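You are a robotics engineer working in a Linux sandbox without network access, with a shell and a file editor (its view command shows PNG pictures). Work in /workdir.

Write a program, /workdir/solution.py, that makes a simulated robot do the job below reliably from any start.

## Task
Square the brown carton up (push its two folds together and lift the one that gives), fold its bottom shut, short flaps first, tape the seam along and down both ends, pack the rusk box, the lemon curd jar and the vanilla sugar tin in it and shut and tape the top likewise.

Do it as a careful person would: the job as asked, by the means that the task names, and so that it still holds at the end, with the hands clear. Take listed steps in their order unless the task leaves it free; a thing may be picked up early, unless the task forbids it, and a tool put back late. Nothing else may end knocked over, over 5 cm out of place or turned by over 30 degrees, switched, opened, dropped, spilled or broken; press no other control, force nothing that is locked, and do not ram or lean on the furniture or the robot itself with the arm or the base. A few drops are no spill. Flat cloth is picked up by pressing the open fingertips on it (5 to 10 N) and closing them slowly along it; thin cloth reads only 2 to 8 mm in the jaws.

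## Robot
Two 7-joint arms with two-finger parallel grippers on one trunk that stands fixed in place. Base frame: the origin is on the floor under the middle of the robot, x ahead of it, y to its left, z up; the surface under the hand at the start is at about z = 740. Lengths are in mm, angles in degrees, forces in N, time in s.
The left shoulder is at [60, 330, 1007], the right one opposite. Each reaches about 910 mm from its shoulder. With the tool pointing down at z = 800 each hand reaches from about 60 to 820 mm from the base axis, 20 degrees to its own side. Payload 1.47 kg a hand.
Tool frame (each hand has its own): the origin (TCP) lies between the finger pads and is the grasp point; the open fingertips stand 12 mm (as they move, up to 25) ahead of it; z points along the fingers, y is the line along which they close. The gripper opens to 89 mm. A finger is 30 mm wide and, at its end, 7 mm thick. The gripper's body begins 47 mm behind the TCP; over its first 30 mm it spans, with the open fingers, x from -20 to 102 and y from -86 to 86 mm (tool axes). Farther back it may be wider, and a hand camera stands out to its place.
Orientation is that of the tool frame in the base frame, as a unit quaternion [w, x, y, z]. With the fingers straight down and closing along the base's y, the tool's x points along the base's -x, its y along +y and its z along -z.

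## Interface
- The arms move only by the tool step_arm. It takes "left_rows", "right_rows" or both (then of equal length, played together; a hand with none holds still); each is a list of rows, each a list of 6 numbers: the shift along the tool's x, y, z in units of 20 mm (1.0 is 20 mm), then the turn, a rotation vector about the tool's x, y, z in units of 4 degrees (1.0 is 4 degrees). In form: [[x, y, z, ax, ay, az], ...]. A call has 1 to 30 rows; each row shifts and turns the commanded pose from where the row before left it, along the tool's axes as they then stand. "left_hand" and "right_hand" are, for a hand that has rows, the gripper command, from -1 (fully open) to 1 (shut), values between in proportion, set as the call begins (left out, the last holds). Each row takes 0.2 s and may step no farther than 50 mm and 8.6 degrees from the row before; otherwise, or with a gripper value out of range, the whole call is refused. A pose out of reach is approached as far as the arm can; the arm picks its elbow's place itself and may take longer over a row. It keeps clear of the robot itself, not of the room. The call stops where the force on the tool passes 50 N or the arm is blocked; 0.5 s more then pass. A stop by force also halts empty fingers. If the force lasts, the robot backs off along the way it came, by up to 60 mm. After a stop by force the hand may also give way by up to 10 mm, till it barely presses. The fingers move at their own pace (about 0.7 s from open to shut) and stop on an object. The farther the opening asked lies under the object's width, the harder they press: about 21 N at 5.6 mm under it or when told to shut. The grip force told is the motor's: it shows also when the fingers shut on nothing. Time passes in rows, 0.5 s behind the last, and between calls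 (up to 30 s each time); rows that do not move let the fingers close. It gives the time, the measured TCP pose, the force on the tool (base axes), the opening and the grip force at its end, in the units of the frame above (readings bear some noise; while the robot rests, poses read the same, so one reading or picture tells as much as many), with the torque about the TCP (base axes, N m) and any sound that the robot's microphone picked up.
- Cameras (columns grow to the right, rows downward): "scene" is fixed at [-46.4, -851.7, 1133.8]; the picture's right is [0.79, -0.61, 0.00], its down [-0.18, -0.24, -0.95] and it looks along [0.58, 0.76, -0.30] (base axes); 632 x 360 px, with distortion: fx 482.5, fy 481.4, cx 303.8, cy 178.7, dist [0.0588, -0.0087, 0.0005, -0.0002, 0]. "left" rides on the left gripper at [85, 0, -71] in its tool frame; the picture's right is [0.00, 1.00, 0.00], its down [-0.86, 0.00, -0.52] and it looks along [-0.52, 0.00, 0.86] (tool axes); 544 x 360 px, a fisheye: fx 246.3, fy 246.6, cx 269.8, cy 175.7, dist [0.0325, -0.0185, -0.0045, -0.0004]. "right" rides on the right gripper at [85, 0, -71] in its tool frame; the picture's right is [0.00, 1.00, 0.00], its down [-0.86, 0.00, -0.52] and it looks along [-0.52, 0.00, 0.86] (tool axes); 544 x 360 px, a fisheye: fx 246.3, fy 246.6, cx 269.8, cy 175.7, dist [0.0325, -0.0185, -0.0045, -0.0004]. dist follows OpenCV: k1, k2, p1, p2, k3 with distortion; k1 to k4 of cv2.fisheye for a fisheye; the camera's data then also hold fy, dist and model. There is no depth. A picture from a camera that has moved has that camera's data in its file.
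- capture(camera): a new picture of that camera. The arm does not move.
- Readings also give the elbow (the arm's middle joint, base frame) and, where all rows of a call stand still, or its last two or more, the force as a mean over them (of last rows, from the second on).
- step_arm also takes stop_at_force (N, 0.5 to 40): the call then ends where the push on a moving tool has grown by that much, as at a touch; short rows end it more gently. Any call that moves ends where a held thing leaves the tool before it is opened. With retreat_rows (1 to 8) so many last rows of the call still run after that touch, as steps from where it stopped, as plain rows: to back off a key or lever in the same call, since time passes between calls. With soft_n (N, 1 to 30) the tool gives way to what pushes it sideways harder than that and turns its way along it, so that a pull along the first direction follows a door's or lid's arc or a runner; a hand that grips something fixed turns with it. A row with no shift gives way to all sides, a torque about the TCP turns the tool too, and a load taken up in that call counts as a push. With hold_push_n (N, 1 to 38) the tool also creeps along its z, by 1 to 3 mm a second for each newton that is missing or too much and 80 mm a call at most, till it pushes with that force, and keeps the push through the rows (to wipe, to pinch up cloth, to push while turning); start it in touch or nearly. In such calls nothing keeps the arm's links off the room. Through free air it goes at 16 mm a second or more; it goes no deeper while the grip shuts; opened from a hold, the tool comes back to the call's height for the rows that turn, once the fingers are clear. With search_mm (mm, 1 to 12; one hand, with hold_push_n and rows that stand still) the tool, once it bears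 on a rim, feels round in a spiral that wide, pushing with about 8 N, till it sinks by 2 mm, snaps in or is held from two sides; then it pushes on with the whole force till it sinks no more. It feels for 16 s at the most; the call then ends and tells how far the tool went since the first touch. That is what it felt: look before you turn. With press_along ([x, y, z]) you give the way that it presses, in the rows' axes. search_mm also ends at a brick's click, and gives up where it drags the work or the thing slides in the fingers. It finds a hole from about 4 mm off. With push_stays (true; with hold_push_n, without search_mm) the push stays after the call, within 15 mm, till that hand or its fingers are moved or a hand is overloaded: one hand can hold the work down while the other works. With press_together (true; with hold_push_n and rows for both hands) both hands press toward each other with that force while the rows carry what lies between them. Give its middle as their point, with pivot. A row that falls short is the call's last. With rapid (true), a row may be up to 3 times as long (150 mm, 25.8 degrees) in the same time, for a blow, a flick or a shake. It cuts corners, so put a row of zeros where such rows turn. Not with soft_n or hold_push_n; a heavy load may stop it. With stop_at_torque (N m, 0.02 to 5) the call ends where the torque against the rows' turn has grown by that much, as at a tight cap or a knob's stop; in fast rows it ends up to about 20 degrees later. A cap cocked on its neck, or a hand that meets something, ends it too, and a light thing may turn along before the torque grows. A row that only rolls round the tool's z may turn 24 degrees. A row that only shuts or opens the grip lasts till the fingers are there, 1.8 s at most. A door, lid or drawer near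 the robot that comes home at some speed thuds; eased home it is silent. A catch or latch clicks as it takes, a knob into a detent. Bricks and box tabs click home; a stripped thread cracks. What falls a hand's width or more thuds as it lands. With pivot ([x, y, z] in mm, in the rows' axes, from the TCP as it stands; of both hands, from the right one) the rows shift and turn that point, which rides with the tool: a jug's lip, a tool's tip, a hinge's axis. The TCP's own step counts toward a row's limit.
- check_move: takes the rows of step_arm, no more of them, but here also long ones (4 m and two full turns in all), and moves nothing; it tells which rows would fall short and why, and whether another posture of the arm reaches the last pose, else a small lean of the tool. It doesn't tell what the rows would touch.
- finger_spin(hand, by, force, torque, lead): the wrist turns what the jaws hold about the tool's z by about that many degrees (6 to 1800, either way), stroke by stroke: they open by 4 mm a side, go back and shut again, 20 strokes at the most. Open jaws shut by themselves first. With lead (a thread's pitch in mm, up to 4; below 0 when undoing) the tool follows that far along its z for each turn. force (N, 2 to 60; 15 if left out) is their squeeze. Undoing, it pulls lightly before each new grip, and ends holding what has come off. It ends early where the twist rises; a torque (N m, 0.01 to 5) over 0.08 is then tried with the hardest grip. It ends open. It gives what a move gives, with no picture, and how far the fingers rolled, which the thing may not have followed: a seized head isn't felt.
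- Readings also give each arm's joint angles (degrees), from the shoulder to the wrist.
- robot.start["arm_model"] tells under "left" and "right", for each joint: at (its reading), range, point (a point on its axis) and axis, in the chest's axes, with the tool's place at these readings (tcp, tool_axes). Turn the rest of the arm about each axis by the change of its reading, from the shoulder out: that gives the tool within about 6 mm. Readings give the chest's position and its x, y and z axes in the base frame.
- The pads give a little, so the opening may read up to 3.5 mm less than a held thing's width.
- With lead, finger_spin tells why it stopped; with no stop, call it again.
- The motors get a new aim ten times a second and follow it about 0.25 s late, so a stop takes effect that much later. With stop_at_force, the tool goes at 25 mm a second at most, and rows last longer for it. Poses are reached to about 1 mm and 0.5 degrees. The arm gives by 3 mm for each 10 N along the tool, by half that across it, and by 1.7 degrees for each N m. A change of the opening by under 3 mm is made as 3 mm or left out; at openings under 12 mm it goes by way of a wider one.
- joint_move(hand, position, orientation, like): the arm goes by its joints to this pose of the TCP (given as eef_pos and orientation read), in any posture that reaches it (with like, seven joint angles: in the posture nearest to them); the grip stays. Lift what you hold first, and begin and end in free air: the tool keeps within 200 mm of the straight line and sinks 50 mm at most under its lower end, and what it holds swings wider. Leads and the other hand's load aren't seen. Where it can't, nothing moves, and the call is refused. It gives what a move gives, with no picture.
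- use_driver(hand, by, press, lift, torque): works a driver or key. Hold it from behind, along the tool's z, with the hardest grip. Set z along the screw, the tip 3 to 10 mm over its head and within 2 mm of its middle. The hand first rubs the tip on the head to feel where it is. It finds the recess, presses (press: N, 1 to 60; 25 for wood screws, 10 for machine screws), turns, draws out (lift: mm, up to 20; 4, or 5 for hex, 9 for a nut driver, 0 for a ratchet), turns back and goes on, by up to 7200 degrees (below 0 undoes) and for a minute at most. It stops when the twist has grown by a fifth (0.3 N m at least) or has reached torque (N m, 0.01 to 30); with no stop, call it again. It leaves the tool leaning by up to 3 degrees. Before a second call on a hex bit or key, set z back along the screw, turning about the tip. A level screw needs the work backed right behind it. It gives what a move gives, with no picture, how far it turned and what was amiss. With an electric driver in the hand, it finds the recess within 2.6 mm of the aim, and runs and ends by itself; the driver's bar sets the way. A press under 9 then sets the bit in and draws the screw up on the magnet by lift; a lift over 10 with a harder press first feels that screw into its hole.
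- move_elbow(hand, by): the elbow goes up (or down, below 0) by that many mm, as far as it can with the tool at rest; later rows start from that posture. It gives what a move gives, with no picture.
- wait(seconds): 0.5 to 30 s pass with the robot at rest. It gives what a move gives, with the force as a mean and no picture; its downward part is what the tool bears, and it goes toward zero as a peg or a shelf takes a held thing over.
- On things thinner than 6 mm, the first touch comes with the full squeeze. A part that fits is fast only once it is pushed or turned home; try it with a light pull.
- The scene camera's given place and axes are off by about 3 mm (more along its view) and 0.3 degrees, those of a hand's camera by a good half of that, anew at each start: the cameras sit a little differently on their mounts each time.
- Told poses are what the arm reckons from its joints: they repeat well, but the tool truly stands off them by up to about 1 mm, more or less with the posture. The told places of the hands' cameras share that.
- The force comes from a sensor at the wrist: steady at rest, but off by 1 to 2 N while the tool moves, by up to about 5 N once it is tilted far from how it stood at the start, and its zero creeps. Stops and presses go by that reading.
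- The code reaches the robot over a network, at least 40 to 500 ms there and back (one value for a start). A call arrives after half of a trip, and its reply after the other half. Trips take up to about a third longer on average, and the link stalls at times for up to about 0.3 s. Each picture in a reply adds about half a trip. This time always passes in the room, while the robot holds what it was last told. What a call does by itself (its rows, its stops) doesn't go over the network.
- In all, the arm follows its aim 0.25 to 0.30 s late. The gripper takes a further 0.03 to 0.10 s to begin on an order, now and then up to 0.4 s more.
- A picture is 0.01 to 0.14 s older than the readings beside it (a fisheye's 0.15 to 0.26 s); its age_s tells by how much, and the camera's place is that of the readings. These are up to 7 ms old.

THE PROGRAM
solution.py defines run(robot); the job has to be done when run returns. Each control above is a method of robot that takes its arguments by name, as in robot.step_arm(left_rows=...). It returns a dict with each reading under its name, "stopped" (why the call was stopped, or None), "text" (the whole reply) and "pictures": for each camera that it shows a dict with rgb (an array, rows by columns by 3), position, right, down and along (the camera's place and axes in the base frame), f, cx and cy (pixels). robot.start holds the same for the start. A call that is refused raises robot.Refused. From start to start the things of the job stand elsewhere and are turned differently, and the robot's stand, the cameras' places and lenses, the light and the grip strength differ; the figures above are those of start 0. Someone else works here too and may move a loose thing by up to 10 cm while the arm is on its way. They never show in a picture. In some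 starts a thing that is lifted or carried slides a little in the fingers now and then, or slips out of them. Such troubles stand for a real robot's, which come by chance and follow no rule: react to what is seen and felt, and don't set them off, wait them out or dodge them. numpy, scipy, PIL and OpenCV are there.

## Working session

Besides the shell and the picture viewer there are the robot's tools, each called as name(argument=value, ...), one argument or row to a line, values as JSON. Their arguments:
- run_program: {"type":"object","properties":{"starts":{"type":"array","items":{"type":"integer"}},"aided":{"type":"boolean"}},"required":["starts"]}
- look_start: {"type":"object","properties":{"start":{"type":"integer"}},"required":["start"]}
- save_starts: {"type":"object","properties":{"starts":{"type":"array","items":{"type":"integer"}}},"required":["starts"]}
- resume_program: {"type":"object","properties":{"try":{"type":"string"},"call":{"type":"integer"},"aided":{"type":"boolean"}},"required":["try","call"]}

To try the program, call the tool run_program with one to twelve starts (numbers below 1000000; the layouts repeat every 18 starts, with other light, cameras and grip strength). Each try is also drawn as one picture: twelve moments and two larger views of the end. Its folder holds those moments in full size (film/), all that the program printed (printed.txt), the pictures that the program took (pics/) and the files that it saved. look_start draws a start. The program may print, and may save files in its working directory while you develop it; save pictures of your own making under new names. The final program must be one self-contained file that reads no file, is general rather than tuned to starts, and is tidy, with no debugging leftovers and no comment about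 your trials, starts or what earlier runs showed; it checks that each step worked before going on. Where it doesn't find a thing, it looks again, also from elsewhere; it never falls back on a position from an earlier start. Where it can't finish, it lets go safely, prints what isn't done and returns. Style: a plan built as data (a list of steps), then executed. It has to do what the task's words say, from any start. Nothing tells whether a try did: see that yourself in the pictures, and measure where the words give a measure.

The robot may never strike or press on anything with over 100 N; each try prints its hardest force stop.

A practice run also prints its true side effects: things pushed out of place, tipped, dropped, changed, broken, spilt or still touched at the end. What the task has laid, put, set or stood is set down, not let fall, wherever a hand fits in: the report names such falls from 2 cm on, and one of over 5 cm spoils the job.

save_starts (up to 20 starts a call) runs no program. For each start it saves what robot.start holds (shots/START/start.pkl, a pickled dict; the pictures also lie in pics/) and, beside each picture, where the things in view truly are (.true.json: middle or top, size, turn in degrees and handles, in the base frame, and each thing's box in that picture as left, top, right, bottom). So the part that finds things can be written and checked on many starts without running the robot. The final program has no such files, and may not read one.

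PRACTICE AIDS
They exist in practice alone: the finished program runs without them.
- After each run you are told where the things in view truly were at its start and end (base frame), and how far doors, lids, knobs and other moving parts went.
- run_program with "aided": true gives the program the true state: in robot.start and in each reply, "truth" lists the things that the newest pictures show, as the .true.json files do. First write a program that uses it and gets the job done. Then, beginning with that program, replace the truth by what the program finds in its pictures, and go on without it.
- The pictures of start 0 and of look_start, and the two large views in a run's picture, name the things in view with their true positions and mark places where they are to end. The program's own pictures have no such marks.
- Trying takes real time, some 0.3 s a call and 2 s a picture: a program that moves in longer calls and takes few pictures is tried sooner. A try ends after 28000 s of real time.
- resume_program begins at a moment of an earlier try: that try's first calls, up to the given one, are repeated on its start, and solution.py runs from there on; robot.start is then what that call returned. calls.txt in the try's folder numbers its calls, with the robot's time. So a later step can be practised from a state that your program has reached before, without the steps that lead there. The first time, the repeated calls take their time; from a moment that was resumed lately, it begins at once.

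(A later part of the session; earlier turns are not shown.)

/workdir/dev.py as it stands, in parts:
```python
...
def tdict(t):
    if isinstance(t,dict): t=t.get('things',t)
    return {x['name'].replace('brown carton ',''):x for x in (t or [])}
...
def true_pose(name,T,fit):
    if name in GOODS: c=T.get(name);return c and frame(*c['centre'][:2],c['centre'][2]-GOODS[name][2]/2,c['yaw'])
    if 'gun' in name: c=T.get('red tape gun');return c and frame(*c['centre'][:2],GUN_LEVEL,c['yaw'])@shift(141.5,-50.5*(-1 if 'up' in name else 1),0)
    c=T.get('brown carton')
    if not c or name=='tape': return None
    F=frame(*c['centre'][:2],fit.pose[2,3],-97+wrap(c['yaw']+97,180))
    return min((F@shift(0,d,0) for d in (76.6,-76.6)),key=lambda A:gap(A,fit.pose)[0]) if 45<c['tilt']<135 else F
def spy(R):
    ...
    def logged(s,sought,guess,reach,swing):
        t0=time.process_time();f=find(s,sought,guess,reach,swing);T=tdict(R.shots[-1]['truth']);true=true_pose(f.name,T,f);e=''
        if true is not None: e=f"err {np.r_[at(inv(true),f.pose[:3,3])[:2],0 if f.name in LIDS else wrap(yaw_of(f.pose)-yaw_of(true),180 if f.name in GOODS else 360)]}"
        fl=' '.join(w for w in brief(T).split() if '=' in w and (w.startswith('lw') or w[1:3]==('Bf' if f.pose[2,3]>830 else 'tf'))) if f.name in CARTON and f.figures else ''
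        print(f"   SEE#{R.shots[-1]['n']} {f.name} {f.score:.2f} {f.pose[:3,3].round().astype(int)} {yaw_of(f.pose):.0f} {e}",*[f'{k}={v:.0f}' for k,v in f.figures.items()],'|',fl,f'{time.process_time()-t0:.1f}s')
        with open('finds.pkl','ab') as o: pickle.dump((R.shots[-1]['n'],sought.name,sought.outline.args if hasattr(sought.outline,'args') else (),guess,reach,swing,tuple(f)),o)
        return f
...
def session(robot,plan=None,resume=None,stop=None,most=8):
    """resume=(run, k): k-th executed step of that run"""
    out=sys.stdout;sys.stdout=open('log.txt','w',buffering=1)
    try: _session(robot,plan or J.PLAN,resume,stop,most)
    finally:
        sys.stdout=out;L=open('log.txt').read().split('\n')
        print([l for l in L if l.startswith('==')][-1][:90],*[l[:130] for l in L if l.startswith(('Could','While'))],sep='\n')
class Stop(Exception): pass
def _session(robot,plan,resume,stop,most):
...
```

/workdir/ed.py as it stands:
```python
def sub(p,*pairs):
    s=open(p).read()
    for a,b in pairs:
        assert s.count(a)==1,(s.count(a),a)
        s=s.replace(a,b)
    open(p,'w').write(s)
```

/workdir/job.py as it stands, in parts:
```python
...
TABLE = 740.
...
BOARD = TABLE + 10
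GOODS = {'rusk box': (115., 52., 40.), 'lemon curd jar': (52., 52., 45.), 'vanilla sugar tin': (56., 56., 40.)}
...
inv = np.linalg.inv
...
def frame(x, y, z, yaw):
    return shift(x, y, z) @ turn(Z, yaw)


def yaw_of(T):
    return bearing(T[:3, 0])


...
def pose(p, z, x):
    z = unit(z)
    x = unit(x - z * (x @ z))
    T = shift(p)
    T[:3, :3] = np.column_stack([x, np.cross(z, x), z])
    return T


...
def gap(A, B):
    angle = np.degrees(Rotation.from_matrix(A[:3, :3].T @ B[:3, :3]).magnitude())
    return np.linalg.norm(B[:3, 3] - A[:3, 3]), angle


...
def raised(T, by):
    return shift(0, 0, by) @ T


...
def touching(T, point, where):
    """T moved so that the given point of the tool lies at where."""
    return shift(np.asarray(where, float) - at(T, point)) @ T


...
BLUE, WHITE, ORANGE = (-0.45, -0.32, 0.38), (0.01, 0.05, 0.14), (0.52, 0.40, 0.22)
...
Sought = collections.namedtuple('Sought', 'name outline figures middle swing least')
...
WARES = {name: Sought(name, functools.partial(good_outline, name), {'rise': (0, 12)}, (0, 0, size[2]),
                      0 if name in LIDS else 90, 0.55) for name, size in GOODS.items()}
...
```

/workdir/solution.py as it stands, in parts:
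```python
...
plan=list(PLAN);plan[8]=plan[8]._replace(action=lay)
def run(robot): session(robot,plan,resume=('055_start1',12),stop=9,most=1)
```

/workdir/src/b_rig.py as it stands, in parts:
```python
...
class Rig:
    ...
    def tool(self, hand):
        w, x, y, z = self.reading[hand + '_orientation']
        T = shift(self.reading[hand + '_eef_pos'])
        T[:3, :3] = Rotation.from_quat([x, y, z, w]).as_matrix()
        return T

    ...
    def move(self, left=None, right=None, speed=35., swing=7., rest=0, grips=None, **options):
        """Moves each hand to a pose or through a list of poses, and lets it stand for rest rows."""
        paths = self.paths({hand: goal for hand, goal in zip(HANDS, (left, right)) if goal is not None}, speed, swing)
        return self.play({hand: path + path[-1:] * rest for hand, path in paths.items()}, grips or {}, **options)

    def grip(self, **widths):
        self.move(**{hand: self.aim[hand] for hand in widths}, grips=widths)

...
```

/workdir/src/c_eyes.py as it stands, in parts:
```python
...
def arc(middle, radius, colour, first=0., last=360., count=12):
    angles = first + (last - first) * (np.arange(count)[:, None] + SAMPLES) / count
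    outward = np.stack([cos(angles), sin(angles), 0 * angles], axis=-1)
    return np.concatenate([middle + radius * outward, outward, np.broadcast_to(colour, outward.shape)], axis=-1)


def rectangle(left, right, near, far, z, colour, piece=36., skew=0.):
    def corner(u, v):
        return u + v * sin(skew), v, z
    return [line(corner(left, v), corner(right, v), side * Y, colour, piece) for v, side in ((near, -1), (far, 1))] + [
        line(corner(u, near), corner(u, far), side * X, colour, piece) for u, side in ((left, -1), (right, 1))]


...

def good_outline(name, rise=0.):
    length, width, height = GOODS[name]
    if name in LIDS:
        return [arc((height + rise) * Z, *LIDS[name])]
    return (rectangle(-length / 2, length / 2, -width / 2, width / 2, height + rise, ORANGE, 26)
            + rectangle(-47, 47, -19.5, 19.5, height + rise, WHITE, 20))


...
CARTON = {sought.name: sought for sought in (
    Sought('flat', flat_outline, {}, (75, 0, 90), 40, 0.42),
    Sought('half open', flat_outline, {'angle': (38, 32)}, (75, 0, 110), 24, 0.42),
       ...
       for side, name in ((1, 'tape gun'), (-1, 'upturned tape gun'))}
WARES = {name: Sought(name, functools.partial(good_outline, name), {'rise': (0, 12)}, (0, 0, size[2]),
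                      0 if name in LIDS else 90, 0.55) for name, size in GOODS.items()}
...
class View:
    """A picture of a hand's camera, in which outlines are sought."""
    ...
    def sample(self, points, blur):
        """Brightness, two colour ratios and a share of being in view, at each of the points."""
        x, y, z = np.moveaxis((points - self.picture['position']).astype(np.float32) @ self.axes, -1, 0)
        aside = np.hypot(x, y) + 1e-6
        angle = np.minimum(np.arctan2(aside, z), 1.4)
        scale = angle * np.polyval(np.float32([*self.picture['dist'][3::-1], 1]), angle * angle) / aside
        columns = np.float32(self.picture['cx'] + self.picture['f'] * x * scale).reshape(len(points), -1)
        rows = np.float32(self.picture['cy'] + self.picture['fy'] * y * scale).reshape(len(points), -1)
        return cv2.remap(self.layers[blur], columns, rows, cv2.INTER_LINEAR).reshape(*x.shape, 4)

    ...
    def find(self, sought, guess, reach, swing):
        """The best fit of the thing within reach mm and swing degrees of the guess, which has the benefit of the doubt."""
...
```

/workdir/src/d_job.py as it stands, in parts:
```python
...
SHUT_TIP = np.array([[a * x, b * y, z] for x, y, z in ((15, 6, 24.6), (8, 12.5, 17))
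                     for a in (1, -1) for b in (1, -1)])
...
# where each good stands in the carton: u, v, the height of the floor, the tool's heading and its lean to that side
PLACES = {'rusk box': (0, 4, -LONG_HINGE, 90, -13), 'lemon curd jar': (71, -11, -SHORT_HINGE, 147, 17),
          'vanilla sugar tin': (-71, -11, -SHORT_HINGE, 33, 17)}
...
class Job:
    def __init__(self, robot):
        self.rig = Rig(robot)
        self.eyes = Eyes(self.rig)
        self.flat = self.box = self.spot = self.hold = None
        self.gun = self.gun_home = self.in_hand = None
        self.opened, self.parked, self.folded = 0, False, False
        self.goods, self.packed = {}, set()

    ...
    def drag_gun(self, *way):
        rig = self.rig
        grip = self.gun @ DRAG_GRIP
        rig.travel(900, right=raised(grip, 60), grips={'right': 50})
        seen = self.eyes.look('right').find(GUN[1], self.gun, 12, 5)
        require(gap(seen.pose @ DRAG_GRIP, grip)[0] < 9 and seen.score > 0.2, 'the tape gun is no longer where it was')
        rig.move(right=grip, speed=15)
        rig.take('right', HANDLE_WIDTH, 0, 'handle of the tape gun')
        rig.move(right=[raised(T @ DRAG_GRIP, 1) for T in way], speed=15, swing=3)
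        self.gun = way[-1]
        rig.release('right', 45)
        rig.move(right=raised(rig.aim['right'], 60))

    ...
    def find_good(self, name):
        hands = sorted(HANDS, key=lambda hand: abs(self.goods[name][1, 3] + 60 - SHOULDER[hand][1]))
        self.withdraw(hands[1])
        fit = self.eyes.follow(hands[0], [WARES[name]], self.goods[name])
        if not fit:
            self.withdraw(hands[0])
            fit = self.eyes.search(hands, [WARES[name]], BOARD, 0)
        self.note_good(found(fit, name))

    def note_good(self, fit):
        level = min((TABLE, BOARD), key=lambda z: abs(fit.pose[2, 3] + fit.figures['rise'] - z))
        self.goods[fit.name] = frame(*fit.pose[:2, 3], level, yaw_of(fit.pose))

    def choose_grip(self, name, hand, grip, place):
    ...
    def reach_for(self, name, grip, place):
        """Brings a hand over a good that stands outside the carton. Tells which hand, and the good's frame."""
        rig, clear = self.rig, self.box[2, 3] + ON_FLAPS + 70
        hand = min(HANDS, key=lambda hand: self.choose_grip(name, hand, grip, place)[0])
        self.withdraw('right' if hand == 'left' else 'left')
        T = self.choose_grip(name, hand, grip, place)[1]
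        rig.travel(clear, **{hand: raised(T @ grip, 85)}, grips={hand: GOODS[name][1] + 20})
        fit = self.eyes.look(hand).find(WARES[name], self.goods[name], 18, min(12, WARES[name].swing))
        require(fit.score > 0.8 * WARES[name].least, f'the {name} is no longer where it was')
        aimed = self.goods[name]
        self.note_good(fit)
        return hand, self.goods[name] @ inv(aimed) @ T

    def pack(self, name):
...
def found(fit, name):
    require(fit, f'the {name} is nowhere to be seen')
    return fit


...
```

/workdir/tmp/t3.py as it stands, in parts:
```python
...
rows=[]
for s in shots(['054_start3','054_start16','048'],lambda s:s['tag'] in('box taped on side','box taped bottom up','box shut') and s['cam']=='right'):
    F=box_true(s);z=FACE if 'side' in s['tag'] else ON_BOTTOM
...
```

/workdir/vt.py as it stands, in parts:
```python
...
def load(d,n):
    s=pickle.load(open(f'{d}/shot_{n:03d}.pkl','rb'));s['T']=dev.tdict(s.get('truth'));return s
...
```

View /workdir/tmp/v.png

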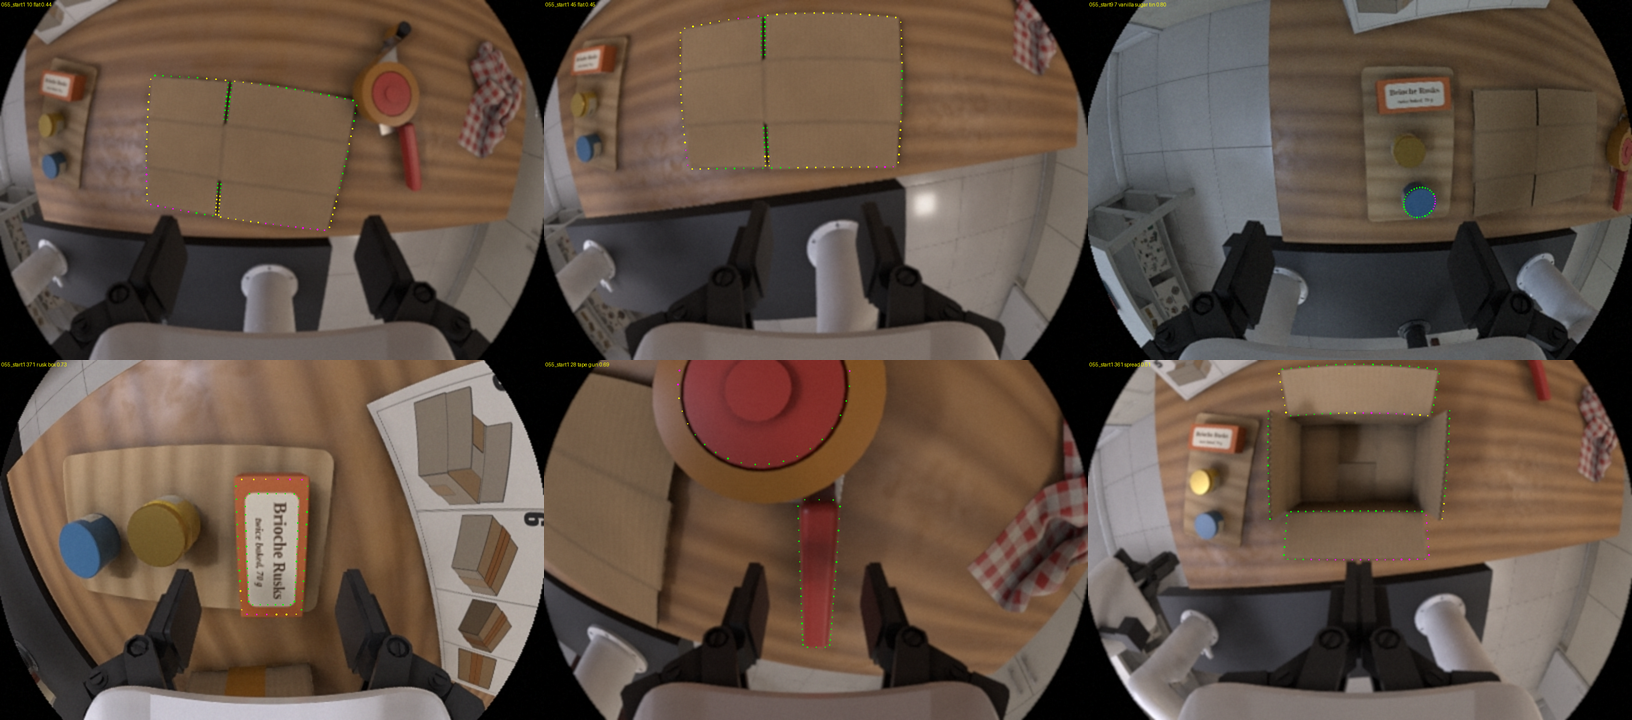

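```bash
cd /workdir && python - <<'E'
from vt import *
def cases():
    for run,ns in (('055_start1',(371,386,401)),('054_start3',(162,178,192,201,203,212)),('054_start16',None)):
        for p in sorted(glob.glob(f'runs/{run}/shot_*.pkl')):
            s=pickle.load(open(p,'rb'));s['T']=dev.tdict(s.get('truth'))
            if (ns and s['n'] in ns) or (not ns and s['tag'].startswith('good')):
                name=[g for g in GOODS if g[:4] in s['tag']] or ['rusk box']
                if name[0] in s['T']: yield run,s,name[0]
for run,s,name in cases():
    T=dev.true_pose(name,s['T'],None);v=View(s['pic'],72);h=s['pic']['position'][2]-T[2,3]
    out=[]
    for d in (-5,5):
        f=v.find(WARES[name],raised(T,d),18,min(12,WARES[name].swing));out.append(f"{f.figures['rise']+d:.1f} ({f.score:.2f})")
    if name=='rusk box':
        S=Sought('x',lambda l,w,a,b:rectangle(-l,l,-w,w,40,ORANGE,26)+rectangle(-a,a,-b,b,40,WHITE,20),dict(l=(57,3),w=(26,2),a=(47,3),b=(19.5,2)),(0,0,40),5,.5)
        f=v.find(S,T,12,5);out.append(str({k:round(float(x),1) for k,x in f.figures.items()})+f' {f.score:.2f}')
    print(run,s['n'],name[:5],round(h),T[2,3],*out)
E
```

```text
055_start1 371 rusk  208 750.0 -8.1 (0.74) -8.4 (0.74) {'l': 59.7, 'w': 27.2, 'a': 44.2, 'b': 17.5} 0.86
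055_start1 386 rusk  207 750.0 -8.7 (0.71) -8.4 (0.71) {'l': 60.2, 'w': 27.1, 'a': 44.0, 'b': 17.5} 0.84
055_start1 401 rusk  207 750.0 -8.0 (0.71) -8.4 (0.71) {'l': 60.0, 'w': 26.9, 'a': 44.1, 'b': 17.5} 0.84
054_start3 162 rusk  207 750.0 -2.2 (0.82) -2.2 (0.82) {'l': 57.3, 'w': 25.8, 'a': 45.3, 'b': 19.2} 0.81
054_start3 178 lemon 165 749.5 0.7 (0.76) 5.5 (0.81)
054_start3 192 vanil 161 750.0 -1.5 (0.92) 3.1 (0.91)
054_start3 201 vanil 171 740.0 -23.1 (0.00) -13.1 (0.00)
054_start3 203 vanil 172 740.0 -2.9 (0.98) -2.9 (0.98)
054_start3 212 vanil 170 740.0 -2.4 (0.97) -2.3 (0.97)
054_start16 165 rusk  207 750.0 3.5 (0.95) 2.9 (0.94) {'l': 58.9, 'w': 26.6, 'a': 48.3, 'b': 19.6} 0.94
054_start16 178 lemon 161 749.5 -4.2 (0.61) 4.7 (0.57)
054_start16 191 vanil 162 750.0 0.8 (0.83) 6.7 (0.85)
```

```bash
cd /workdir && python - <<'E'
from ed import sub
sub('src/c_eyes.py',
("def good_outline(name, rise=0.):","def good_outline(name):"),("arc((height + rise) * Z,","arc(height * Z,"),
("width / 2, height + rise, ORANGE, 26)\n            + rectangle(-47, 47, -19.5, 19.5, height + rise, WHITE, 20))","width / 2, height, ORANGE, 26)\n            + rectangle(-46, 46, -18.5, 18.5, height, WHITE, 20))"),
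("{'rise': (0, 12)}, ","{}, "),("(75, 0, 90), 40, 0.42)","(75, 0, 90), 40, 0.36)"))
sub('src/d_job.py',
('''        self.note_good(found(fit, name))

    def note_good(self, fit):
        level = min((TABLE, BOARD), key=lambda z: abs(fit.pose[2, 3] + fit.figures['rise'] - z))
        self.goods[fit.name] = frame(*fit.pose[:2, 3], level, yaw_of(fit.pose))
''','''        if gap(found(fit, name).pose, self.goods[name])[0] > 12:
            self.moved.add(name)
        self.goods[name] = fit.pose
'''),
("self.goods, self.packed = {}, set()","self.goods, self.packed, self.moved = {}, set(), set()"),
('''        aimed = self.goods[name]
        self.note_good(fit)
        return hand, self.goods[name] @ inv(aimed) @ T
''','''        T, self.goods[name] = fit.pose @ inv(self.goods[name]) @ T, fit.pose
        if name in self.moved:
            T[2, 3] = self.feel_level(hand, name, T @ grip)
        return hand, T

    def feel_level(self, hand, name, tool):
        """Touches the top of a good to tell whether it stands on the board or on the table."""
        rig, (_, width, height) = self.rig, GOODS[name]
        corner = SHUT_TIP[(SHUT_TIP @ tool[2, :3]).argmin()] * [1, 0, 1]
        probe = touching(tool, corner, [*self.goods[name][:2, 3], BOARD + height])
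        rig.grip(**{hand: 0})
        rig.move(**{hand: raised(probe, 8)}, speed=15)
        on_board = rig.move(**{hand: raised(probe, -5)}, speed=1, stop_at_force=2)
        rig.move(**{hand: raised(probe, 30)}, speed=15)
        rig.grip(**{hand: width + 20})
        return BOARD if on_board else TABLE
'''),
("        finally:\n            self.goods[name] = frame(*rig.aim[hand][:2, 3], BOARD, 0)\n","        finally:\n            self.goods[name] = frame(*rig.aim[hand][:2, 3], BOARD, 0)\n            self.moved.add(name)\n"),
("seen.score > 0.2,","seen.score > 0.35,"),
)
sub('dev.py',("most=8","most=6"))
E
./build.sh; sed -n 9,28p dry.py; timeout 550 python dry.py 1 5 16 2>&1 | grep -v "arms\|table"; cat > solution.py <<'E'
import sys; sys.path.insert(0,'/workdir')
from dev import *
def run(robot): session(robot)
E
```

```text
class Fake:
    class Refused(Exception): pass
    def __init__(s,n):
        s.start=pickle.load(open(f'/workdir/shots/{n}/start.pkl','rb'));s.T=lay.things(n);s.tag=''
        c=s.T['brown carton']['centre']
        s.T.setdefault('red tape gun',dict(centre=[460,c[1]-380,770],yaw=5))
        s.T.setdefault('carton leaflet',dict(centre=[c[0]+300,c[1]+200,873],yaw=-90))
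class DryView:
    def __init__(s,job): s.job=job
    def find(s,sought,guess,reach,swing):
        job=s.job;T=job.rig.robot.T;n=sought.name;pose=guess;score=1;fig={k:v[0] for k,v in sought.figures.items()}
        if n in GOODS:
            c=T[n];pose=frame(*c['centre'][:2],BOARD,c['yaw'])
            if reach==170 and job.last_packed==n: pose=guess
        elif n=='flat' and job.flat is None: c=T['brown carton'];pose=frame(*c['centre'][:2],TABLE,c['yaw'])
        elif n=='tape gun' and job.gun is None: c=T['red tape gun'];pose=frame(*c['centre'][:2],GUN_LEVEL,c['yaw'])@shift(141.5,-50.5,0)
        elif n in('upturned tape gun','half open','ajar') or n=='shut' and 'long' in job.now: score=0
        elif n=='spread': score=1 if job.spread else 0
        elif n=='open': score=0 if job.spread else 1.1
        return Fit(n,pose,fig,score)
Traceback (most recent call last):
  File "/workdir/dry.py", line 91, in <module>
    w,t,job=dry(n,J.PLAN);print(n,job.spot.round(),f'{t:.0f}s',end=' | ',flush=True)
            ~~~^^^^^^^^^^
  File "/workdir/dry.py", line 85, in dry
    try: s.action(job,*s.arguments)
         ~~~~~~~~^^^^^^^^^^^^^^^^^^
  File "/workdir/job.py", line 666, in survey
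    self.goods[name] = found(eyes.search(['left'], [WARES[name]], BOARD, 0), name).pose
                             ~~~~~~~~~~~^^^^^^^^^^^^^^^^^^^^^^^^^^^^^^^^^^^
  File "/workdir/job.py", line 614, in search
    fit, _, sureness = self.best(self.look(hand, self.over(station)), options, guess, 290)
                                 ~~~~~~~~~^^^^^^^^^^^^^^^^^^^^^^^^^^
  File "/workdir/job.py", line 580, in look
    self.last = View(self.rig.picture(hand), self.rig.width(hand))
                ~~~~^^^^^^^^^^^^^^^^^^^^^^^^^^^^^^^^^^^^^^^^^^^^^^
TypeError: DryView.__init__() takes 2 positional arguments but 3 were given
```

```bash
cd /workdir && sed -i 's/def __init__(s,job): s.job=job/def __init__(s,job,w=0): s.job=job/; s/elif n==.open.: score=0 if job.spread else 1.1/elif n=="open": score=0 if job.spread or "short" in job.now and job.rig.aim["left"][2,3]<1100 and job.rig.width("left")<5 else 1.2/' dry.py; timeout 550 python dry.py 1 5 16 2>&1 | grep -v "arms\|table" | tail
```

```text
  File "/workdir/dry.py", line 91, in <module>
    w,t,job=dry(n,J.PLAN);print(n,job.spot.round(),f'{t:.0f}s',end=' | ',flush=True)
            ~~~^^^^^^^^^^
  File "/workdir/dry.py", line 85, in dry
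    try: s.action(job,*s.arguments)
         ~~~~~~~~^^^^^^^^^^^^^^^^^^
  File "/workdir/job.py", line 1060, in lay_tape
    start = -wall + self.feel('right', self.roller(-wall, -FIRST_LEG, 8), X, 2., WALL_PUSH, free, 1.5)
                    ~~~~~~~~~^^^^^^^^^^^^^^^^^^^^^^^^^^^^^^^^^^^^^^^^^^^^^^^^^^^^^^^^^^^^^^^^^^^^^^^^^
TypeError: dry.<locals>.<lambda>() takes 6 positional arguments but 7 were given
```

```bash
cd /workdir && grep -n "feel" dry.py | cut -c1-200; sed -i 's/lambda \(h[a-z]*,[a-z]*,[a-z]*,[a-z]*,[a-z]*,[a-z]*\):/lambda \1,g=0:/' dry.py;  timeout 550 python dry.py 1 5 16 2>&1 | grep -v "arms\|table" | tail
```

```text
46:    job.feel=lambda hand,place,d,o,w,f:(rig.move(**{hand:shift(o*(job.box[:3,:3]@d))@place}),o)[1]
1 [ 425. -170.] 681s | 5 [ 436. -170.] 673s | 16 [ 425. -292.] 671s | 
0 survey  | right j7 | survey:664 2 [(-25, 1), (-1, 5)]
13 roll on its side open | right near | carry:908 1 [(-7, 1)]
```

run_program(
  starts=[0,2,4,5,9,16],
  aided=true,
)

```text
start 0: the program ran to its end; ended at 1152 s after 463 calls; force stops 0; side effects: none; picture: runs/058_start0/film.png
truly, at the start (base frame, mm): brown carton middle [399.0, -190.0, 742.0], turned -68.0 degrees; rusk box middle [342.0, 223.0, 770.0], turned 23.0 degrees; brown carton inside top [357.0, -207.0, 818.0], turned -68.0 degrees; lemon curd jar middle [363.0, 135.0, 772.0], turned 20.0 degrees; vanilla sugar tin middle [412.0, 57.0, 770.0], turned 20.0 degrees; brown carton back wall middle [455.0, -328.0, 751.0], turned to 178.0 degrees (shut 90.0, open 0.0); gift board middle [372.0, 138.0, 745.0], turned 20.0 degrees; brown carton back top flap middle [538.0, -295.0, 751.0], turned to 0.0 degrees (shut 90.0, open 0.0); brown carton back bottom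 flap middle [373.0, -362.0, 751.0], turned to 0.0 degrees (shut 90.0, open 0.0); brown carton right top flap middle [547.0, -329.0, 744.0], turned to -0.0 degrees (shut 90.0, open 0.0); brown carton right bottom flap middle [390.0, -393.0, 744.0], turned to -0.0 degrees (shut 90.0, open 0.0); carton leaflet middle [698.0, 23.0, 873.0], turned -90.0 degrees; brown carton left wall middle [385.0, -157.0, 748.0], turned to 2.0 degrees (shut 90.0, open 0.0); brown carton front top flap middle [481.0, -156.0, 742.0], turned to 0.0 degrees (shut 90.0, open 0.0); brown carton front bottom flap middle [316.0, -223.0, 742.0], turned to 0.0 degrees (shut 90.0, open 0.0); brown carton left top flap middle [464.0, -125.0, 748.0], turned to 0.0 degrees (shut 90.0, open 0.0)
truly, at the end (base frame, mm): brown carton middle [506.0, -191.0, 792.0], turned -96.0 degrees; rusk box middle [432.0, -178.0, 764.0], turned -6.0 degrees; lemon curd jar middle [409.0, -251.0, 770.0], turned 70.0 degrees; vanilla sugar tin middle [428.0, -105.0, 767.0], turned -14.0 degrees; brown carton right top flap middle [418.0, -290.0, 877.0], turned to 0.0 degrees (shut 90.0, open 0.0); brown carton right wall middle [418.0, -290.0, 792.0], turned to 92.3 degrees (shut 90.0, open 0.0); brown carton front top flap middle [536.0, -194.0, 866.0], turned to -52.1 degrees (shut 90.0, open 0.0); brown carton right bottom flap middle [424.0, -252.0, 746.0], turned to 89.9 degrees (shut 90.0, open 0.0); brown carton back top flap middle [325.0, -164.0, 867.0], turned to -51.9 degrees (shut 90.0, open 0.0); brown carton back wall middle [354.0, -167.0, 792.0], turned to 87.7 degrees (shut 90.0, open 0.0); red tape gun middle [698.0, -553.0, 769.0], turned 4.0 degrees; checked napkin middle [525.0, -794.0, 758.0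], its own corners [[562.0, -761.0, 741.0], [621.0, -852.0, 741.0], [537.0, -891.0, 741.0], [395.0, -685.0, 741.0]], 28% lying open; brown carton front bottom flap middle [468.0, -186.0, 742.0], turned to 90.2 degrees (shut 90.0, open 0.0); brown carton back bottom flap middle [392.0, -171.0, 742.0], turned to 90.2 degrees (shut 90.0, open 0.0)
truly, parts that move: brown carton back wall turns from 90 (shut) to 0 (open) degrees: 178 at the start, 45 to 178 on the way, 87.7 at the end; brown carton back top flap turns from 90 (shut) to 0 (open) degrees: 0 at the start, -95.3 to 6.2 on the way, -51.9 at the end; brown carton back bottom flap turns from 90 (shut) to 0 (open) degrees: 0 at the start, -3.1 to 90.3 on the way, 90.2 at the end; brown carton right top flap turns from 90 (shut) to 0 (open) degrees: -0 at the start, -0 to -0 on the way, 0 at the end; brown carton right bottom flap turns from 90 (shut) to 0 (open) degrees: -0 at the start, -0 to 130 on the way, 89.9 at the end; brown carton left wall turns from 90 (shut) to 0 (open) degrees: 2 at the start, 2 to 135 on the way, 92.3 at the end; brown carton front top flap turns from 90 (shut) to 0 (open) degrees: 0 at the start, -95.9 to 3.1 on the way, -52.1 at the end; brown carton front bottom flap turns from 90 (shut) to 0 (open) degrees: 0 at the start, 0 to 90.8 on the way, 90.2 at the end
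== end; undone 10
Could not raise the long top flaps: the long flaps do not stand upright.
Could not raise the long top flaps: the long flaps do not stand upright.
Could not raise the long top flaps: the long flaps do not stand upright.
Could not raise the long top flaps: the long flaps do not stand upright.
Could not raise the long top flaps: the long flaps do not stand upright.

start 2: the program ran to its end; ended at 1156 s after 463 calls; force stops 0; side effects: none; picture: runs/058_start2/film.png
truly, at the start (base frame, mm): brown carton middle [417.0, -209.0, 742.0], turned -94.0 degrees; rusk box middle [420.0, 157.0, 770.0], turned 4.0 degrees; brown carton inside top [372.0, -206.0, 818.0], turned -94.0 degrees; lemon curd jar middle [411.0, 67.0, 772.0], turned 1.0 degrees; vanilla sugar tin middle [433.0, -23.0, 770.0], turned 1.0 degrees; gift board middle [421.0, 67.0, 745.0], turned 1.0 degrees; brown carton back wall middle [406.0, -358.0, 751.0], turned to 178.0 degrees (shut 90.0, open 0.0); brown carton back bottom flap middle [317.0, -352.0, 751.0], turned to 0.0 degrees (shut 90.0, open 0.0); brown carton front bottom flap middle [328.0, -202.0, 742.0], turned to 0.0 degrees (shut 90.0, open 0.0); brown carton left wall middle [419.0, -174.0, 748.0], turned to 2.0 degrees (shut 90.0, open 0.0); brown carton left bottom flap middle [334.0, -168.0, 748.0], turned to 0.0 degrees (shut 90.0, open 0.0); brown carton back top flap middle [495.0, -365.0, 751.0], turned to 0.0 degrees (shut 90.0, open 0.0); brown carton front top flap middle [505.0, -215.0, 742.0], turned to 0.0 degrees (shut 90.0, open 0.0); brown carton left top flap middle [504.0, -180.0, 748.0], turned to 0.0 degrees (shut 90.0, open 0.0); red tape gun middle [440.0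, -554.0, 769.0], turned -3.0 degrees; carton leaflet middle [828.0, -35.0, 873.0], turned -94.0 degrees
truly, at the end (base frame, mm): brown carton middle [503.0, -267.0, 792.0], turned -97.0 degrees; rusk box middle [431.0, -256.0, 764.0], turned -6.0 degrees; lemon curd jar middle [408.0, -330.0, 770.0], turned 7.0 degrees; vanilla sugar tin middle [424.0, -180.0, 767.0], turned -33.0 degrees; brown carton right top flap middle [415.0, -367.0, 877.0], turned to -0.0 degrees (shut 90.0, open 0.0); brown carton right wall middle [415.0, -367.0, 792.0], turned to 92.3 degrees (shut 90.0, open 0.0); brown carton front top flap middle [533.0, -271.0, 867.0], turned to -51.8 degrees (shut 90.0, open 0.0); brown carton back top flap middle [322.0, -240.0, 867.0], turned to -51.8 degrees (shut 90.0, open 0.0); brown carton right bottom flap middle [421.0, -329.0, 746.0], turned to 89.9 degrees (shut 90.0, open 0.0); brown carton back wall middle [352.0, -244.0, 792.0], turned to 87.7 degrees (shut 90.0, open 0.0); brown carton front bottom flap middle [465.0, -263.0, 742.0], turned to 90.2 degrees (shut 90.0, open 0.0); brown carton back bottom flap middle [389.0, -248.0, 742.0], turned to 90.1 degrees (shut 90.0, open 0.0); brown carton left top flap middle [440.0, -144.0, 877.0], turned to 0.0 degrees (shut 90.0, open 0.0); red tape gun middle [699.0, -583.0, 769.0], turned 5.0 degrees; brown carton left bottom flap middle [434.0, -182.0, 746.0], turned to 89.9 degrees (shut 90.0, open 0.0); brown carton left wall middle [440.0, -144.0, 792.0], turned to 92.3 degrees (shut 90.0, open 0.0)
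truly, parts that move: brown carton back wall turns from 90 (shut) to 0 (open) degrees: 178 at the start, 45 to 178 on the way, 87.7 at the end; brown carton back bottom flap turns from 90 (shut) to 0 (open) degrees: 0 at the start, -3.1 to 90.3 on the way, 90.1 at the end; brown carton front bottom flap turns from 90 (shut) to 0 (open) degrees: 0 at the start, 0 to 90.7 on the way, 90.2 at the end; brown carton left wall turns from 90 (shut) to 0 (open) degrees: 2 at the start, 2 to 135 on the way, 92.3 at the end; brown carton left bottom flap turns from 90 (shut) to 0 (open) degrees: 0 at the start, 0 to 138.6 on the way, 89.9 at the end; brown carton back top flap turns from 90 (shut) to 0 (open) degrees: 0 at the start, -95.2 to 5.5 on the way, -51.8 at the end; brown carton front top flap turns from 90 (shut) to 0 (open) degrees: 0 at the start, -95.1 to 2 on the way, -51.8 at the end; brown carton left top flap turns from 90 (shut) to 0 (open) degrees: 0 at the start, 0 to 0 on the way, 0 at the end
== end; undone 10
Could not raise the long top flaps: the long flaps do not stand upright.
Could not raise the long top flaps: the long flaps do not stand upright.
Could not raise the long top flaps: the long flaps do not stand upright.
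Could not raise the long top flaps: the long flaps do not stand upright.
Could not raise the long top flaps: the long flaps do not stand upright.

start 4: the program ran to its end; ended at 1410 s after 535 calls; force stops 0; side effects: none; picture: runs/058_start4/film.png
truly, at the start (base frame, mm): brown carton middle [508.0, -181.0, 742.0], turned -66.0 degrees; rusk box middle [490.0, 55.0, 770.0], turned 127.0 degrees; brown carton inside top [467.0, -199.0, 818.0], turned -66.0 degrees; lemon curd jar middle [571.0, 96.0, 772.0], turned 124.0 degrees; vanilla sugar tin middle [635.0, 163.0, 770.0], turned 124.0 degrees; gift board middle [565.0, 105.0, 745.0], turned 124.0 degrees; brown carton left bottom flap middle [416.0, -183.0, 748.0], turned to 0.0 degrees (shut 90.0, open 0.0); brown carton front bottom flap middle [427.0, -217.0, 742.0], turned to 0.0 degrees (shut 90.0, open 0.0); brown carton back bottom flap middle [487.0, -354.0, 751.0], turned to 0.0 degrees (shut 90.0, open 0.0); brown carton left wall middle [494.0, -149.0, 748.0], turned to 2.0 degrees (shut 90.0, open 0.0); brown carton back wall middle [568.0, -319.0, 751.0], turned to 178.0 degrees (shut 90.0, open 0.0); brown carton left top flap middle [572.0, -115.0, 748.0], turned to 0.0 degrees (shut 90.0, open 0.0); brown carton front top flap middle [590.0, -146.0, 742.0], turned to 0.0 degrees (shut 90.0, open 0.0); brown carton back top flap middle [649.0, -283.0, 751.0], turned to 0.0 degrees (shut 90.0, open 0.0)
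truly, at the end (base frame, mm): brown carton middle [498.0, -187.0, 792.0], turned -96.0 degrees; rusk box middle [427.0, -172.0, 764.0], turned 173.0 degrees; vanilla sugar tin middle [420.0, -101.0, 767.0], turned -179.0 degrees; brown carton right top flap middle [410.0, -287.0, 877.0], turned to 0.0 degrees (shut 90.0, open 0.0); brown carton right wall middle [410.0, -287.0, 792.0], turned to 92.4 degrees (shut 90.0, open 0.0); brown carton front top flap middle [527.0, -191.0, 867.0], turned to -51.2 degrees (shut 90.0, open 0.0); brown carton back top flap middle [316.0, -161.0, 866.0], turned to -52.4 degrees (shut 90.0, open 0.0); brown carton back wall middle [346.0, -164.0, 792.0], turned to 87.6 degrees (shut 90.0, open 0.0); brown carton front bottom flap middle [460.0, -183.0, 742.0], turned to 90.2 degrees (shut 90.0, open 0.0); red tape gun middle [703.0, -621.0, 769.0], turned 5.0 degrees
truly, parts that move: brown carton left bottom flap turns from 90 (shut) to 0 (open) degrees: 0 at the start, 0 to 143 on the way, 89.9 at the end; brown carton front bottom flap turns from 90 (shut) to 0 (open) degrees: 0 at the start, 0 to 90.7 on the way, 90.2 at the end; brown carton back bottom flap turns from 90 (shut) to 0 (open) degrees: 0 at the start, -3.5 to 90.3 on the way, 90 at the end; brown carton left wall turns from 90 (shut) to 0 (open) degrees: 2 at the start, 2 to 135 on the way, 92.4 at the end; brown carton back wall turns from 90 (shut) to 0 (open) degrees: 178 at the start, 45 to 178 on the way, 87.6 at the end; brown carton left top flap turns from 90 (shut) to 0 (open) degrees: 0 at the start, 0 to 0 on the way, -0 at the end; brown carton front top flap turns from 90 (shut) to 0 (open) degrees: 0 at the start, -93.9 to 1 on the way, -51.2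 at the end; brown carton back top flap turns from 90 (shut) to 0 (open) degrees: 0 at the start, -95.8 to 5.9 on the way, -52.4 at the end
== end; undone 10
Could not tape the bottom seam and both ends: the right hand does not find the carton.
While letting go: the left hand fell short by 10 mm and 1 degrees.
While letting go: the right hand fell short by 11 mm and 2 degrees.
Could not raise the long top flaps: the long flaps do not stand upright.
Could not raise the long top flaps: the long flaps do not stand upright.
Could not raise the long top flaps: the long flaps do not stand upright.
Could not raise the long top flaps: the long flaps do not stand upright.
Could not raise the long top flaps: the long flaps do not stand upright.

start 5: the program ran to its end; ended at 1262 s after 473 calls; force stops 0; side effects: none; picture: runs/058_start5/film.png
truly, at the start (base frame, mm): brown carton middle [516.0, -166.0, 742.0], turned -79.0 degrees; rusk box middle [466.0, 81.0, 770.0], turned 164.0 degrees; brown carton inside top [473.0, -175.0, 818.0], turned -79.0 degrees; lemon curd jar middle [504.0, 163.0, 772.0], turned 161.0 degrees; vanilla sugar tin middle [515.0, 254.0, 770.0], turned 161.0 degrees; brown carton left wall middle [510.0, -132.0, 748.0], turned to 2.0 degrees (shut 90.0, open 0.0); brown carton back wall middle [545.0, -313.0, 751.0], turned to 178.0 degrees (shut 90.0, open 0.0); brown carton front bottom flap middle [429.0, -183.0, 742.0], turned to 0.0 degrees (shut 90.0, open 0.0); brown carton left bottom flap middle [426.0, -148.0, 748.0], turned to 0.0 degrees (shut 90.0, open 0.0); brown carton front top flap middle [604.0, -149.0, 742.0], turned to 0.0 degrees (shut 90.0, open 0.0); brown carton back bottom flap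 middle [458.0, -330.0, 751.0], turned to 0.0 degrees (shut 90.0, open 0.0); brown carton left top flap middle [593.0, -116.0, 748.0], turned to 0.0 degrees (shut 90.0, open 0.0); brown carton back top flap middle [632.0, -297.0, 751.0], turned to 0.0 degrees (shut 90.0, open 0.0); gift board middle [495.0, 166.0, 745.0], turned 161.0 degrees; red tape gun middle [439.0, -541.0, 769.0], turned 8.0 degrees; carton leaflet middle [787.0, 82.0, 873.0], turned -74.0 degrees
truly, at the end (base frame, mm): brown carton middle [509.0, -179.0, 792.0], turned -96.0 degrees; rusk box middle [436.0, -167.0, 764.0], turned 173.0 degrees; vanilla sugar tin middle [430.0, -93.0, 767.0], turned 157.0 degrees; brown carton right top flap middle [420.0, -279.0, 877.0], turned to -0.0 degrees (shut 90.0, open 0.0); brown carton right wall middle [420.0, -278.0, 792.0], turned to 92.3 degrees (shut 90.0, open 0.0); brown carton front top flap middle [539.0, -182.0, 867.0], turned to -52.1 degrees (shut 90.0, open 0.0); brown carton back top flap middle [326.0, -152.0, 866.0], turned to -53.1 degrees (shut 90.0, open 0.0); red tape gun middle [697.0, -562.0, 769.0], turned 5.0 degrees; brown carton back wall middle [357.0, -156.0, 792.0], turned to 87.7 degrees (shut 90.0, open 0.0); checked napkin middle [575.0, -794.0, 758.0], its own corners [[612.0, -761.0, 741.0], [671.0, -852.0, 741.0], [587.0, -891.0, 741.0], [445.0, -685.0, 741.0]], 28% lying open; brown carton front bottom flap middle [471.0, -175.0, 742.0], turned to 90.2 degrees (shut 90.0, open 0.0); gift board middle [495.0, 166.0, 745.0], turned 161.0 degrees
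truly, parts that move: brown carton left wall turns from 90 (shut) to 0 (open) degrees: 2 at the start, 2 to 135 on the way, 92.3 at the end; brown carton back wall turns from 90 (shut) to 0 (open) degrees: 178 at the start, 45 to 178 on the way, 87.7 at the end; brown carton front bottom flap turns from 90 (shut) to 0 (open) degrees: 0 at the start, 0 to 90.7 on the way, 90.2 at the end; brown carton left bottom flap turns from 90 (shut) to 0 (open) degrees: 0 at the start, 0 to 136.7 on the way, 89.9 at the end; brown carton front top flap turns from 90 (shut) to 0 (open) degrees: 0 at the start, -95.1 to 1.3 on the way, -52.1 at the end; brown carton back bottom flap turns from 90 (shut) to 0 (open) degrees: 0 at the start, -3.1 to 90.3 on the way, 90.2 at the end; brown carton left top flap turns from 90 (shut) to 0 (open) degrees: 0 at the start, 0 to 0 on the way, 0 at the end; brown carton back top flap turns from 90 (shut) to 0 (open) degrees: 0 at the start, -96.7 to 6.1 on the way, -53.1 at the end
== end; undone 10
Could not raise the long top flaps: the long flaps do not stand upright.
Could not raise the long top flaps: the long flaps do not stand upright.
Could not raise the long top flaps: the long flaps do not stand upright.
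Could not raise the long top flaps: the long flaps do not stand upright.
Could not raise the long top flaps: the long flaps do not stand upright.

start 9: the program ran to its end; ended at 1220 s after 520 calls; force stops 0; side effects: none; picture: runs/058_start9/film.png
truly, at the start (base frame, mm): brown carton middle [382.0, -175.0, 742.0], turned -83.0 degrees; rusk box middle [475.0, 64.0, 770.0], turned -84.0 degrees; brown carton inside top [338.0, -181.0, 818.0], turned -83.0 degrees; lemon curd jar middle [384.0, 70.0, 772.0], turned -87.0 degrees; vanilla sugar tin middle [296.0, 45.0, 770.0], turned -87.0 degrees; brown carton back wall middle [402.0, -324.0, 751.0], turned to 178.0 degrees (shut 90.0, open 0.0); brown carton back bottom flap middle [314.0, -335.0, 751.0], turned to 0.0 degrees (shut 90.0, open 0.0); brown carton right wall middle [406.0, -359.0, 744.0], turned to 2.0 degrees (shut 90.0, open 0.0); gift board middle [385.0, 60.0, 745.0], turned -87.0 degrees; brown carton back top flap middle [490.0, -312.0, 751.0], turned to 0.0 degrees (shut 90.0, open 0.0); brown carton right bottom flap middle [322.0, -370.0, 744.0], turned to -0.0 degrees (shut 90.0, open 0.0); brown carton right top flap middle [491.0, -348.0, 744.0], turned to -0.0 degrees (shut 90.0, open 0.0); brown carton front bottom flap middle [294.0, -187.0, 742.0], turned to 0.0 degrees (shut 90.0, open 0.0); brown carton left wall middle [378.0, -140.0, 748.0], turned to 2.0 degrees (shut 90.0, open 0.0); brown carton front top flap middle [471.0, -164.0, 742.0], turned to 0.0 degrees (shut 90.0, open 0.0); brown carton left bottom flap middle [294.0, -151.0, 748.0], turned to 0.0 degrees (shut 90.0, open 0.0)
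truly, at the end (base frame, mm): brown carton middle [506.0, -221.0, 792.0], turned -97.0 degrees; rusk box middle [428.0, -211.0, 764.0], turned -7.0 degrees; brown carton inside top [429.0, -212.0, 748.0], turned -97.0 degrees; lemon curd jar middle [407.0, -279.0, 770.0], turned -81.0 degrees; vanilla sugar tin middle [424.0, -139.0, 767.0], turned -119.0 degrees; brown carton right top flap middle [417.0, -320.0, 877.0], turned to -0.0 degrees (shut 90.0, open 0.0); brown carton right wall middle [417.0, -320.0, 792.0], turned to 92.3 degrees (shut 90.0, open 0.0); brown carton front top flap middle [536.0, -224.0, 866.0], turned to -52.2 degrees (shut 90.0, open 0.0); brown carton back top flap middle [324.0, -193.0, 867.0], turned to -51.4 degrees (shut 90.0, open 0.0); brown carton right bottom flap middle [423.0, -282.0, 746.0], turned to 89.8 degrees (shut 90.0, open 0.0); brown carton back wall middle [354.0, -197.0, 792.0], turned to 87.7 degrees (shut 90.0, open 0.0); brown carton front bottom flap middle [468.0, -216.0, 742.0], turned to 90.2 degrees (shut 90.0, open 0.0); brown carton back bottom flap middle [392.0, -201.0, 742.0], turned to 90.0 degrees (shut 90.0, open 0.0); red tape gun middle [703.0, -595.0, 769.0], turned 4.0 degrees; brown carton left top flap middle [443.0, -98.0, 877.0], turned to 0.1 degrees (shut 90.0, open 0.0)
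truly, parts that move: brown carton back wall turns from 90 (shut) to 0 (open) degrees: 178 at the start, 45 to 178 on the way, 87.7 at the end; brown carton back bottom flap turns from 90 (shut) to 0 (open) degrees: 0 at the start, -2.8 to 90.3 on the way, 90 at the end; brown carton right wall turns from 90 (shut) to 0 (open) degrees: 2 at the start, 2 to 135 on the way, 92.3 at the end; brown carton back top flap turns from 90 (shut) to 0 (open) degrees: 0 at the start, -94.6 to 5.7 on the way, -51.4 at the end; brown carton right bottom flap turns from 90 (shut) to 0 (open) degrees: -0 at the start, -0 to 134.3 on the way, 89.8 at the end; brown carton right top flap turns from 90 (shut) to 0 (open) degrees: -0 at the start, -0 to -0 on the way, -0 at the end; brown carton front bottom flap turns from 90 (shut) to 0 (open) degrees: 0 at the start, 0 to 90.6 on the way, 90.2 at the end; brown carton left wall turns from 90 (shut) to 0 (open) degrees: 2 at the start, 2 to 135 on the way, 92.3 at the end
== step 18 k26 (resume call 520) raise the long top flaps
Could not tape the bottom seam and both ends: the right hand does not find the carton.
While letting go: the left hand fell short by 9 mm and 1 degrees.
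While letting go: the right hand fell short by 8 mm and 3 degrees.
Could not pack the rusk box: the rusk box is not seen in the carton.
Could not raise the long top flaps: the long flaps do not stand upright.
Could not raise the long top flaps: the long flaps do not stand upright.
Could not raise the long top flaps: the long flaps do not stand upright.
Could not raise the long top flaps: the long flaps do not stand upright.

start 16: the program ran to its end; ended at 721 s after 303 calls; force stops 0; side effects: none; picture: runs/058_start16/film.png
truly, at the start (base frame, mm): brown carton middle [458.0, -285.0, 742.0], turned -92.0 degrees; rusk box middle [511.0, -62.0, 770.0], turned -149.0 degrees; brown carton inside top [413.0, -284.0, 818.0], turned -92.0 degrees; lemon curd jar middle [478.0, 22.0, 772.0], turned -152.0 degrees; vanilla sugar tin middle [418.0, 93.0, 770.0], turned -152.0 degrees; brown carton back wall middle [452.0, -435.0, 751.0], turned to 178.0 degrees (shut 90.0, open 0.0); brown carton back bottom flap middle [364.0, -432.0, 751.0], turned to 0.0 degrees (shut 90.0, open 0.0); brown carton right wall middle [451.0, -470.0, 744.0], turned to 2.0 degrees (shut 90.0, open 0.0); brown carton right bottom flap middle [366.0, -467.0, 744.0], turned to -0.0 degrees (shut 90.0, open 0.0); brown carton back top flap middle [541.0, -438.0, 751.0], turned to 0.0 degrees (shut 90.0, open 0.0); brown carton right top flap middle [536.0, -473.0, 744.0], turned to -0.0 degrees (shut 90.0, open 0.0); brown carton front bottom flap middle [369.0, -282.0, 742.0], turned to 0.0 degrees (shut 90.0, open 0.0); gift board middle [469.0, 18.0, 745.0], turned -152.0 degrees; red tape gun middle [464.0, -637.0, 769.0], turned 12.0 degrees; brown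 carton left wall middle [459.0, -250.0, 748.0], turned to 2.0 degrees (shut 90.0, open 0.0); brown carton left bottom flap middle [374.0, -247.0, 748.0], turned to 0.0 degrees (shut 90.0, open 0.0)
truly, at the end (base frame, mm): brown carton middle [344.0, -300.0, 866.0], turned -90.0 degrees; rusk box middle [511.0, -62.0, 770.0], turned -149.0 degrees; brown carton inside top [421.0, -300.0, 911.0], turned -90.0 degrees; lemon curd jar middle [478.0, 22.0, 772.0], turned -152.0 degrees; vanilla sugar tin middle [418.0, 93.0, 770.0], turned -152.0 degrees; brown carton right bottom flap middle [419.0, -371.0, 913.0], turned to 90.0 degrees (shut 90.0, open 0.0); brown carton right wall middle [421.0, -409.0, 866.0], turned to 92.3 degrees (shut 90.0, open 0.0); brown carton front bottom flap middle [382.0, -300.0, 917.0], turned to 90.3 degrees (shut 90.0, open 0.0); brown carton back bottom flap middle [459.0, -294.0, 917.0], turned to 90.3 degrees (shut 90.0, open 0.0); brown carton right top flap middle [420.0, -409.0, 781.0], turned to -0.0 degrees (shut 90.0, open 0.0); brown carton back wall middle [497.0, -294.0, 866.0], turned to 87.7 degrees (shut 90.0, open 0.0); brown carton left bottom flap middle [422.0, -223.0, 913.0], turned to 90.0 degrees (shut 90.0, open 0.0); brown carton front top flap middle [345.0, -300.0, 778.0], turned to 1.8 degrees (shut 90.0, open 0.0); brown carton back top flap middle [503.0, -294.0, 777.0], turned to -8.3 degrees (shut 90.0, open 0.0); brown carton left wall middle [420.0, -185.0, 866.0], turned to 92.3 degrees (shut 90.0, open 0.0); brown carton left top flap middle [420.0, -185.0, 781.0], turned to -0.0 degrees (shut 90.0, open 0.0)
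truly, parts that move: brown carton back wall turns from 90 (shut) to 0 (open) degrees: 178 at the start, 45 to 178 on the way, 87.7 at the end; brown carton back bottom flap turns from 90 (shut) to 0 (open) degrees: 0 at the start, -18 to 90.3 on the way, 90.3 at the end; brown carton right wall turns from 90 (shut) to 0 (open) degrees: 2 at the start, 2 to 135 on the way, 92.3 at the end; brown carton right bottom flap turns from 90 (shut) to 0 (open) degrees: -0 at the start, -0 to 139.1 on the way, 90 at the end; brown carton back top flap turns from 90 (shut) to 0 (open) degrees: 0 at the start, -23.9 to 0.2 on the way, -8.3 at the end; brown carton right top flap turns from 90 (shut) to 0 (open) degrees: -0 at the start, -0 to -0 on the way, -0 at the end; brown carton front bottom flap turns from 90 (shut) to 0 (open) degrees: 0 at the start, -11.1 to 90.6 on the way, 90.3 at the end; brown carton left wall turns from 90 (shut) to 0 (open) degrees: 2 at the start, 2 to 135 on the way, 92.3 at the end
== step 6 k14 (resume call 303) have the tape gun at hand
Could not fold the long bottom flaps: the first long flap did not go down.
Could not tape the bottom seam and both ends: the right hand fell short by 41 mm and 1 degrees.
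While letting go: the left hand fell short by 10 mm and 1 degrees.
While letting go: the right hand fell short by 86 mm and 1 degrees.
While letting go: the right hand fell short by 81 mm and 1 degrees.
Could not have the tape gun at hand: the right hand fell short by 230 mm and 70 degrees.
While letting go: the right hand fell short by 81 mm and 1 degrees.
While letting go: the right hand fell short by 79 mm and 0 degrees.
While letting go: the right hand fell short by 77 mm and 0 degrees.
Could not have the tape gun at hand: the right hand fell short by 229 mm and 67 degrees.
While letting go: the right hand fell short by 74 mm and 0 degrees.
While letting go: the right hand fell short by 70 mm and 0 degrees.
While letting go: the right hand fell short by 68 mm and 0 degrees.
Could not have the tape gun at hand: the tape gun is nowhere to be seen.
While letting go: the right hand fell short by 15 mm and 0 degrees.
While letting go: the right hand fell short by 11 mm and 0 degrees.
While letting go: the right hand fell short by 9 mm and 1 degrees.
Could not have the tape gun at hand: the tape gun is nowhere to be seen.
```

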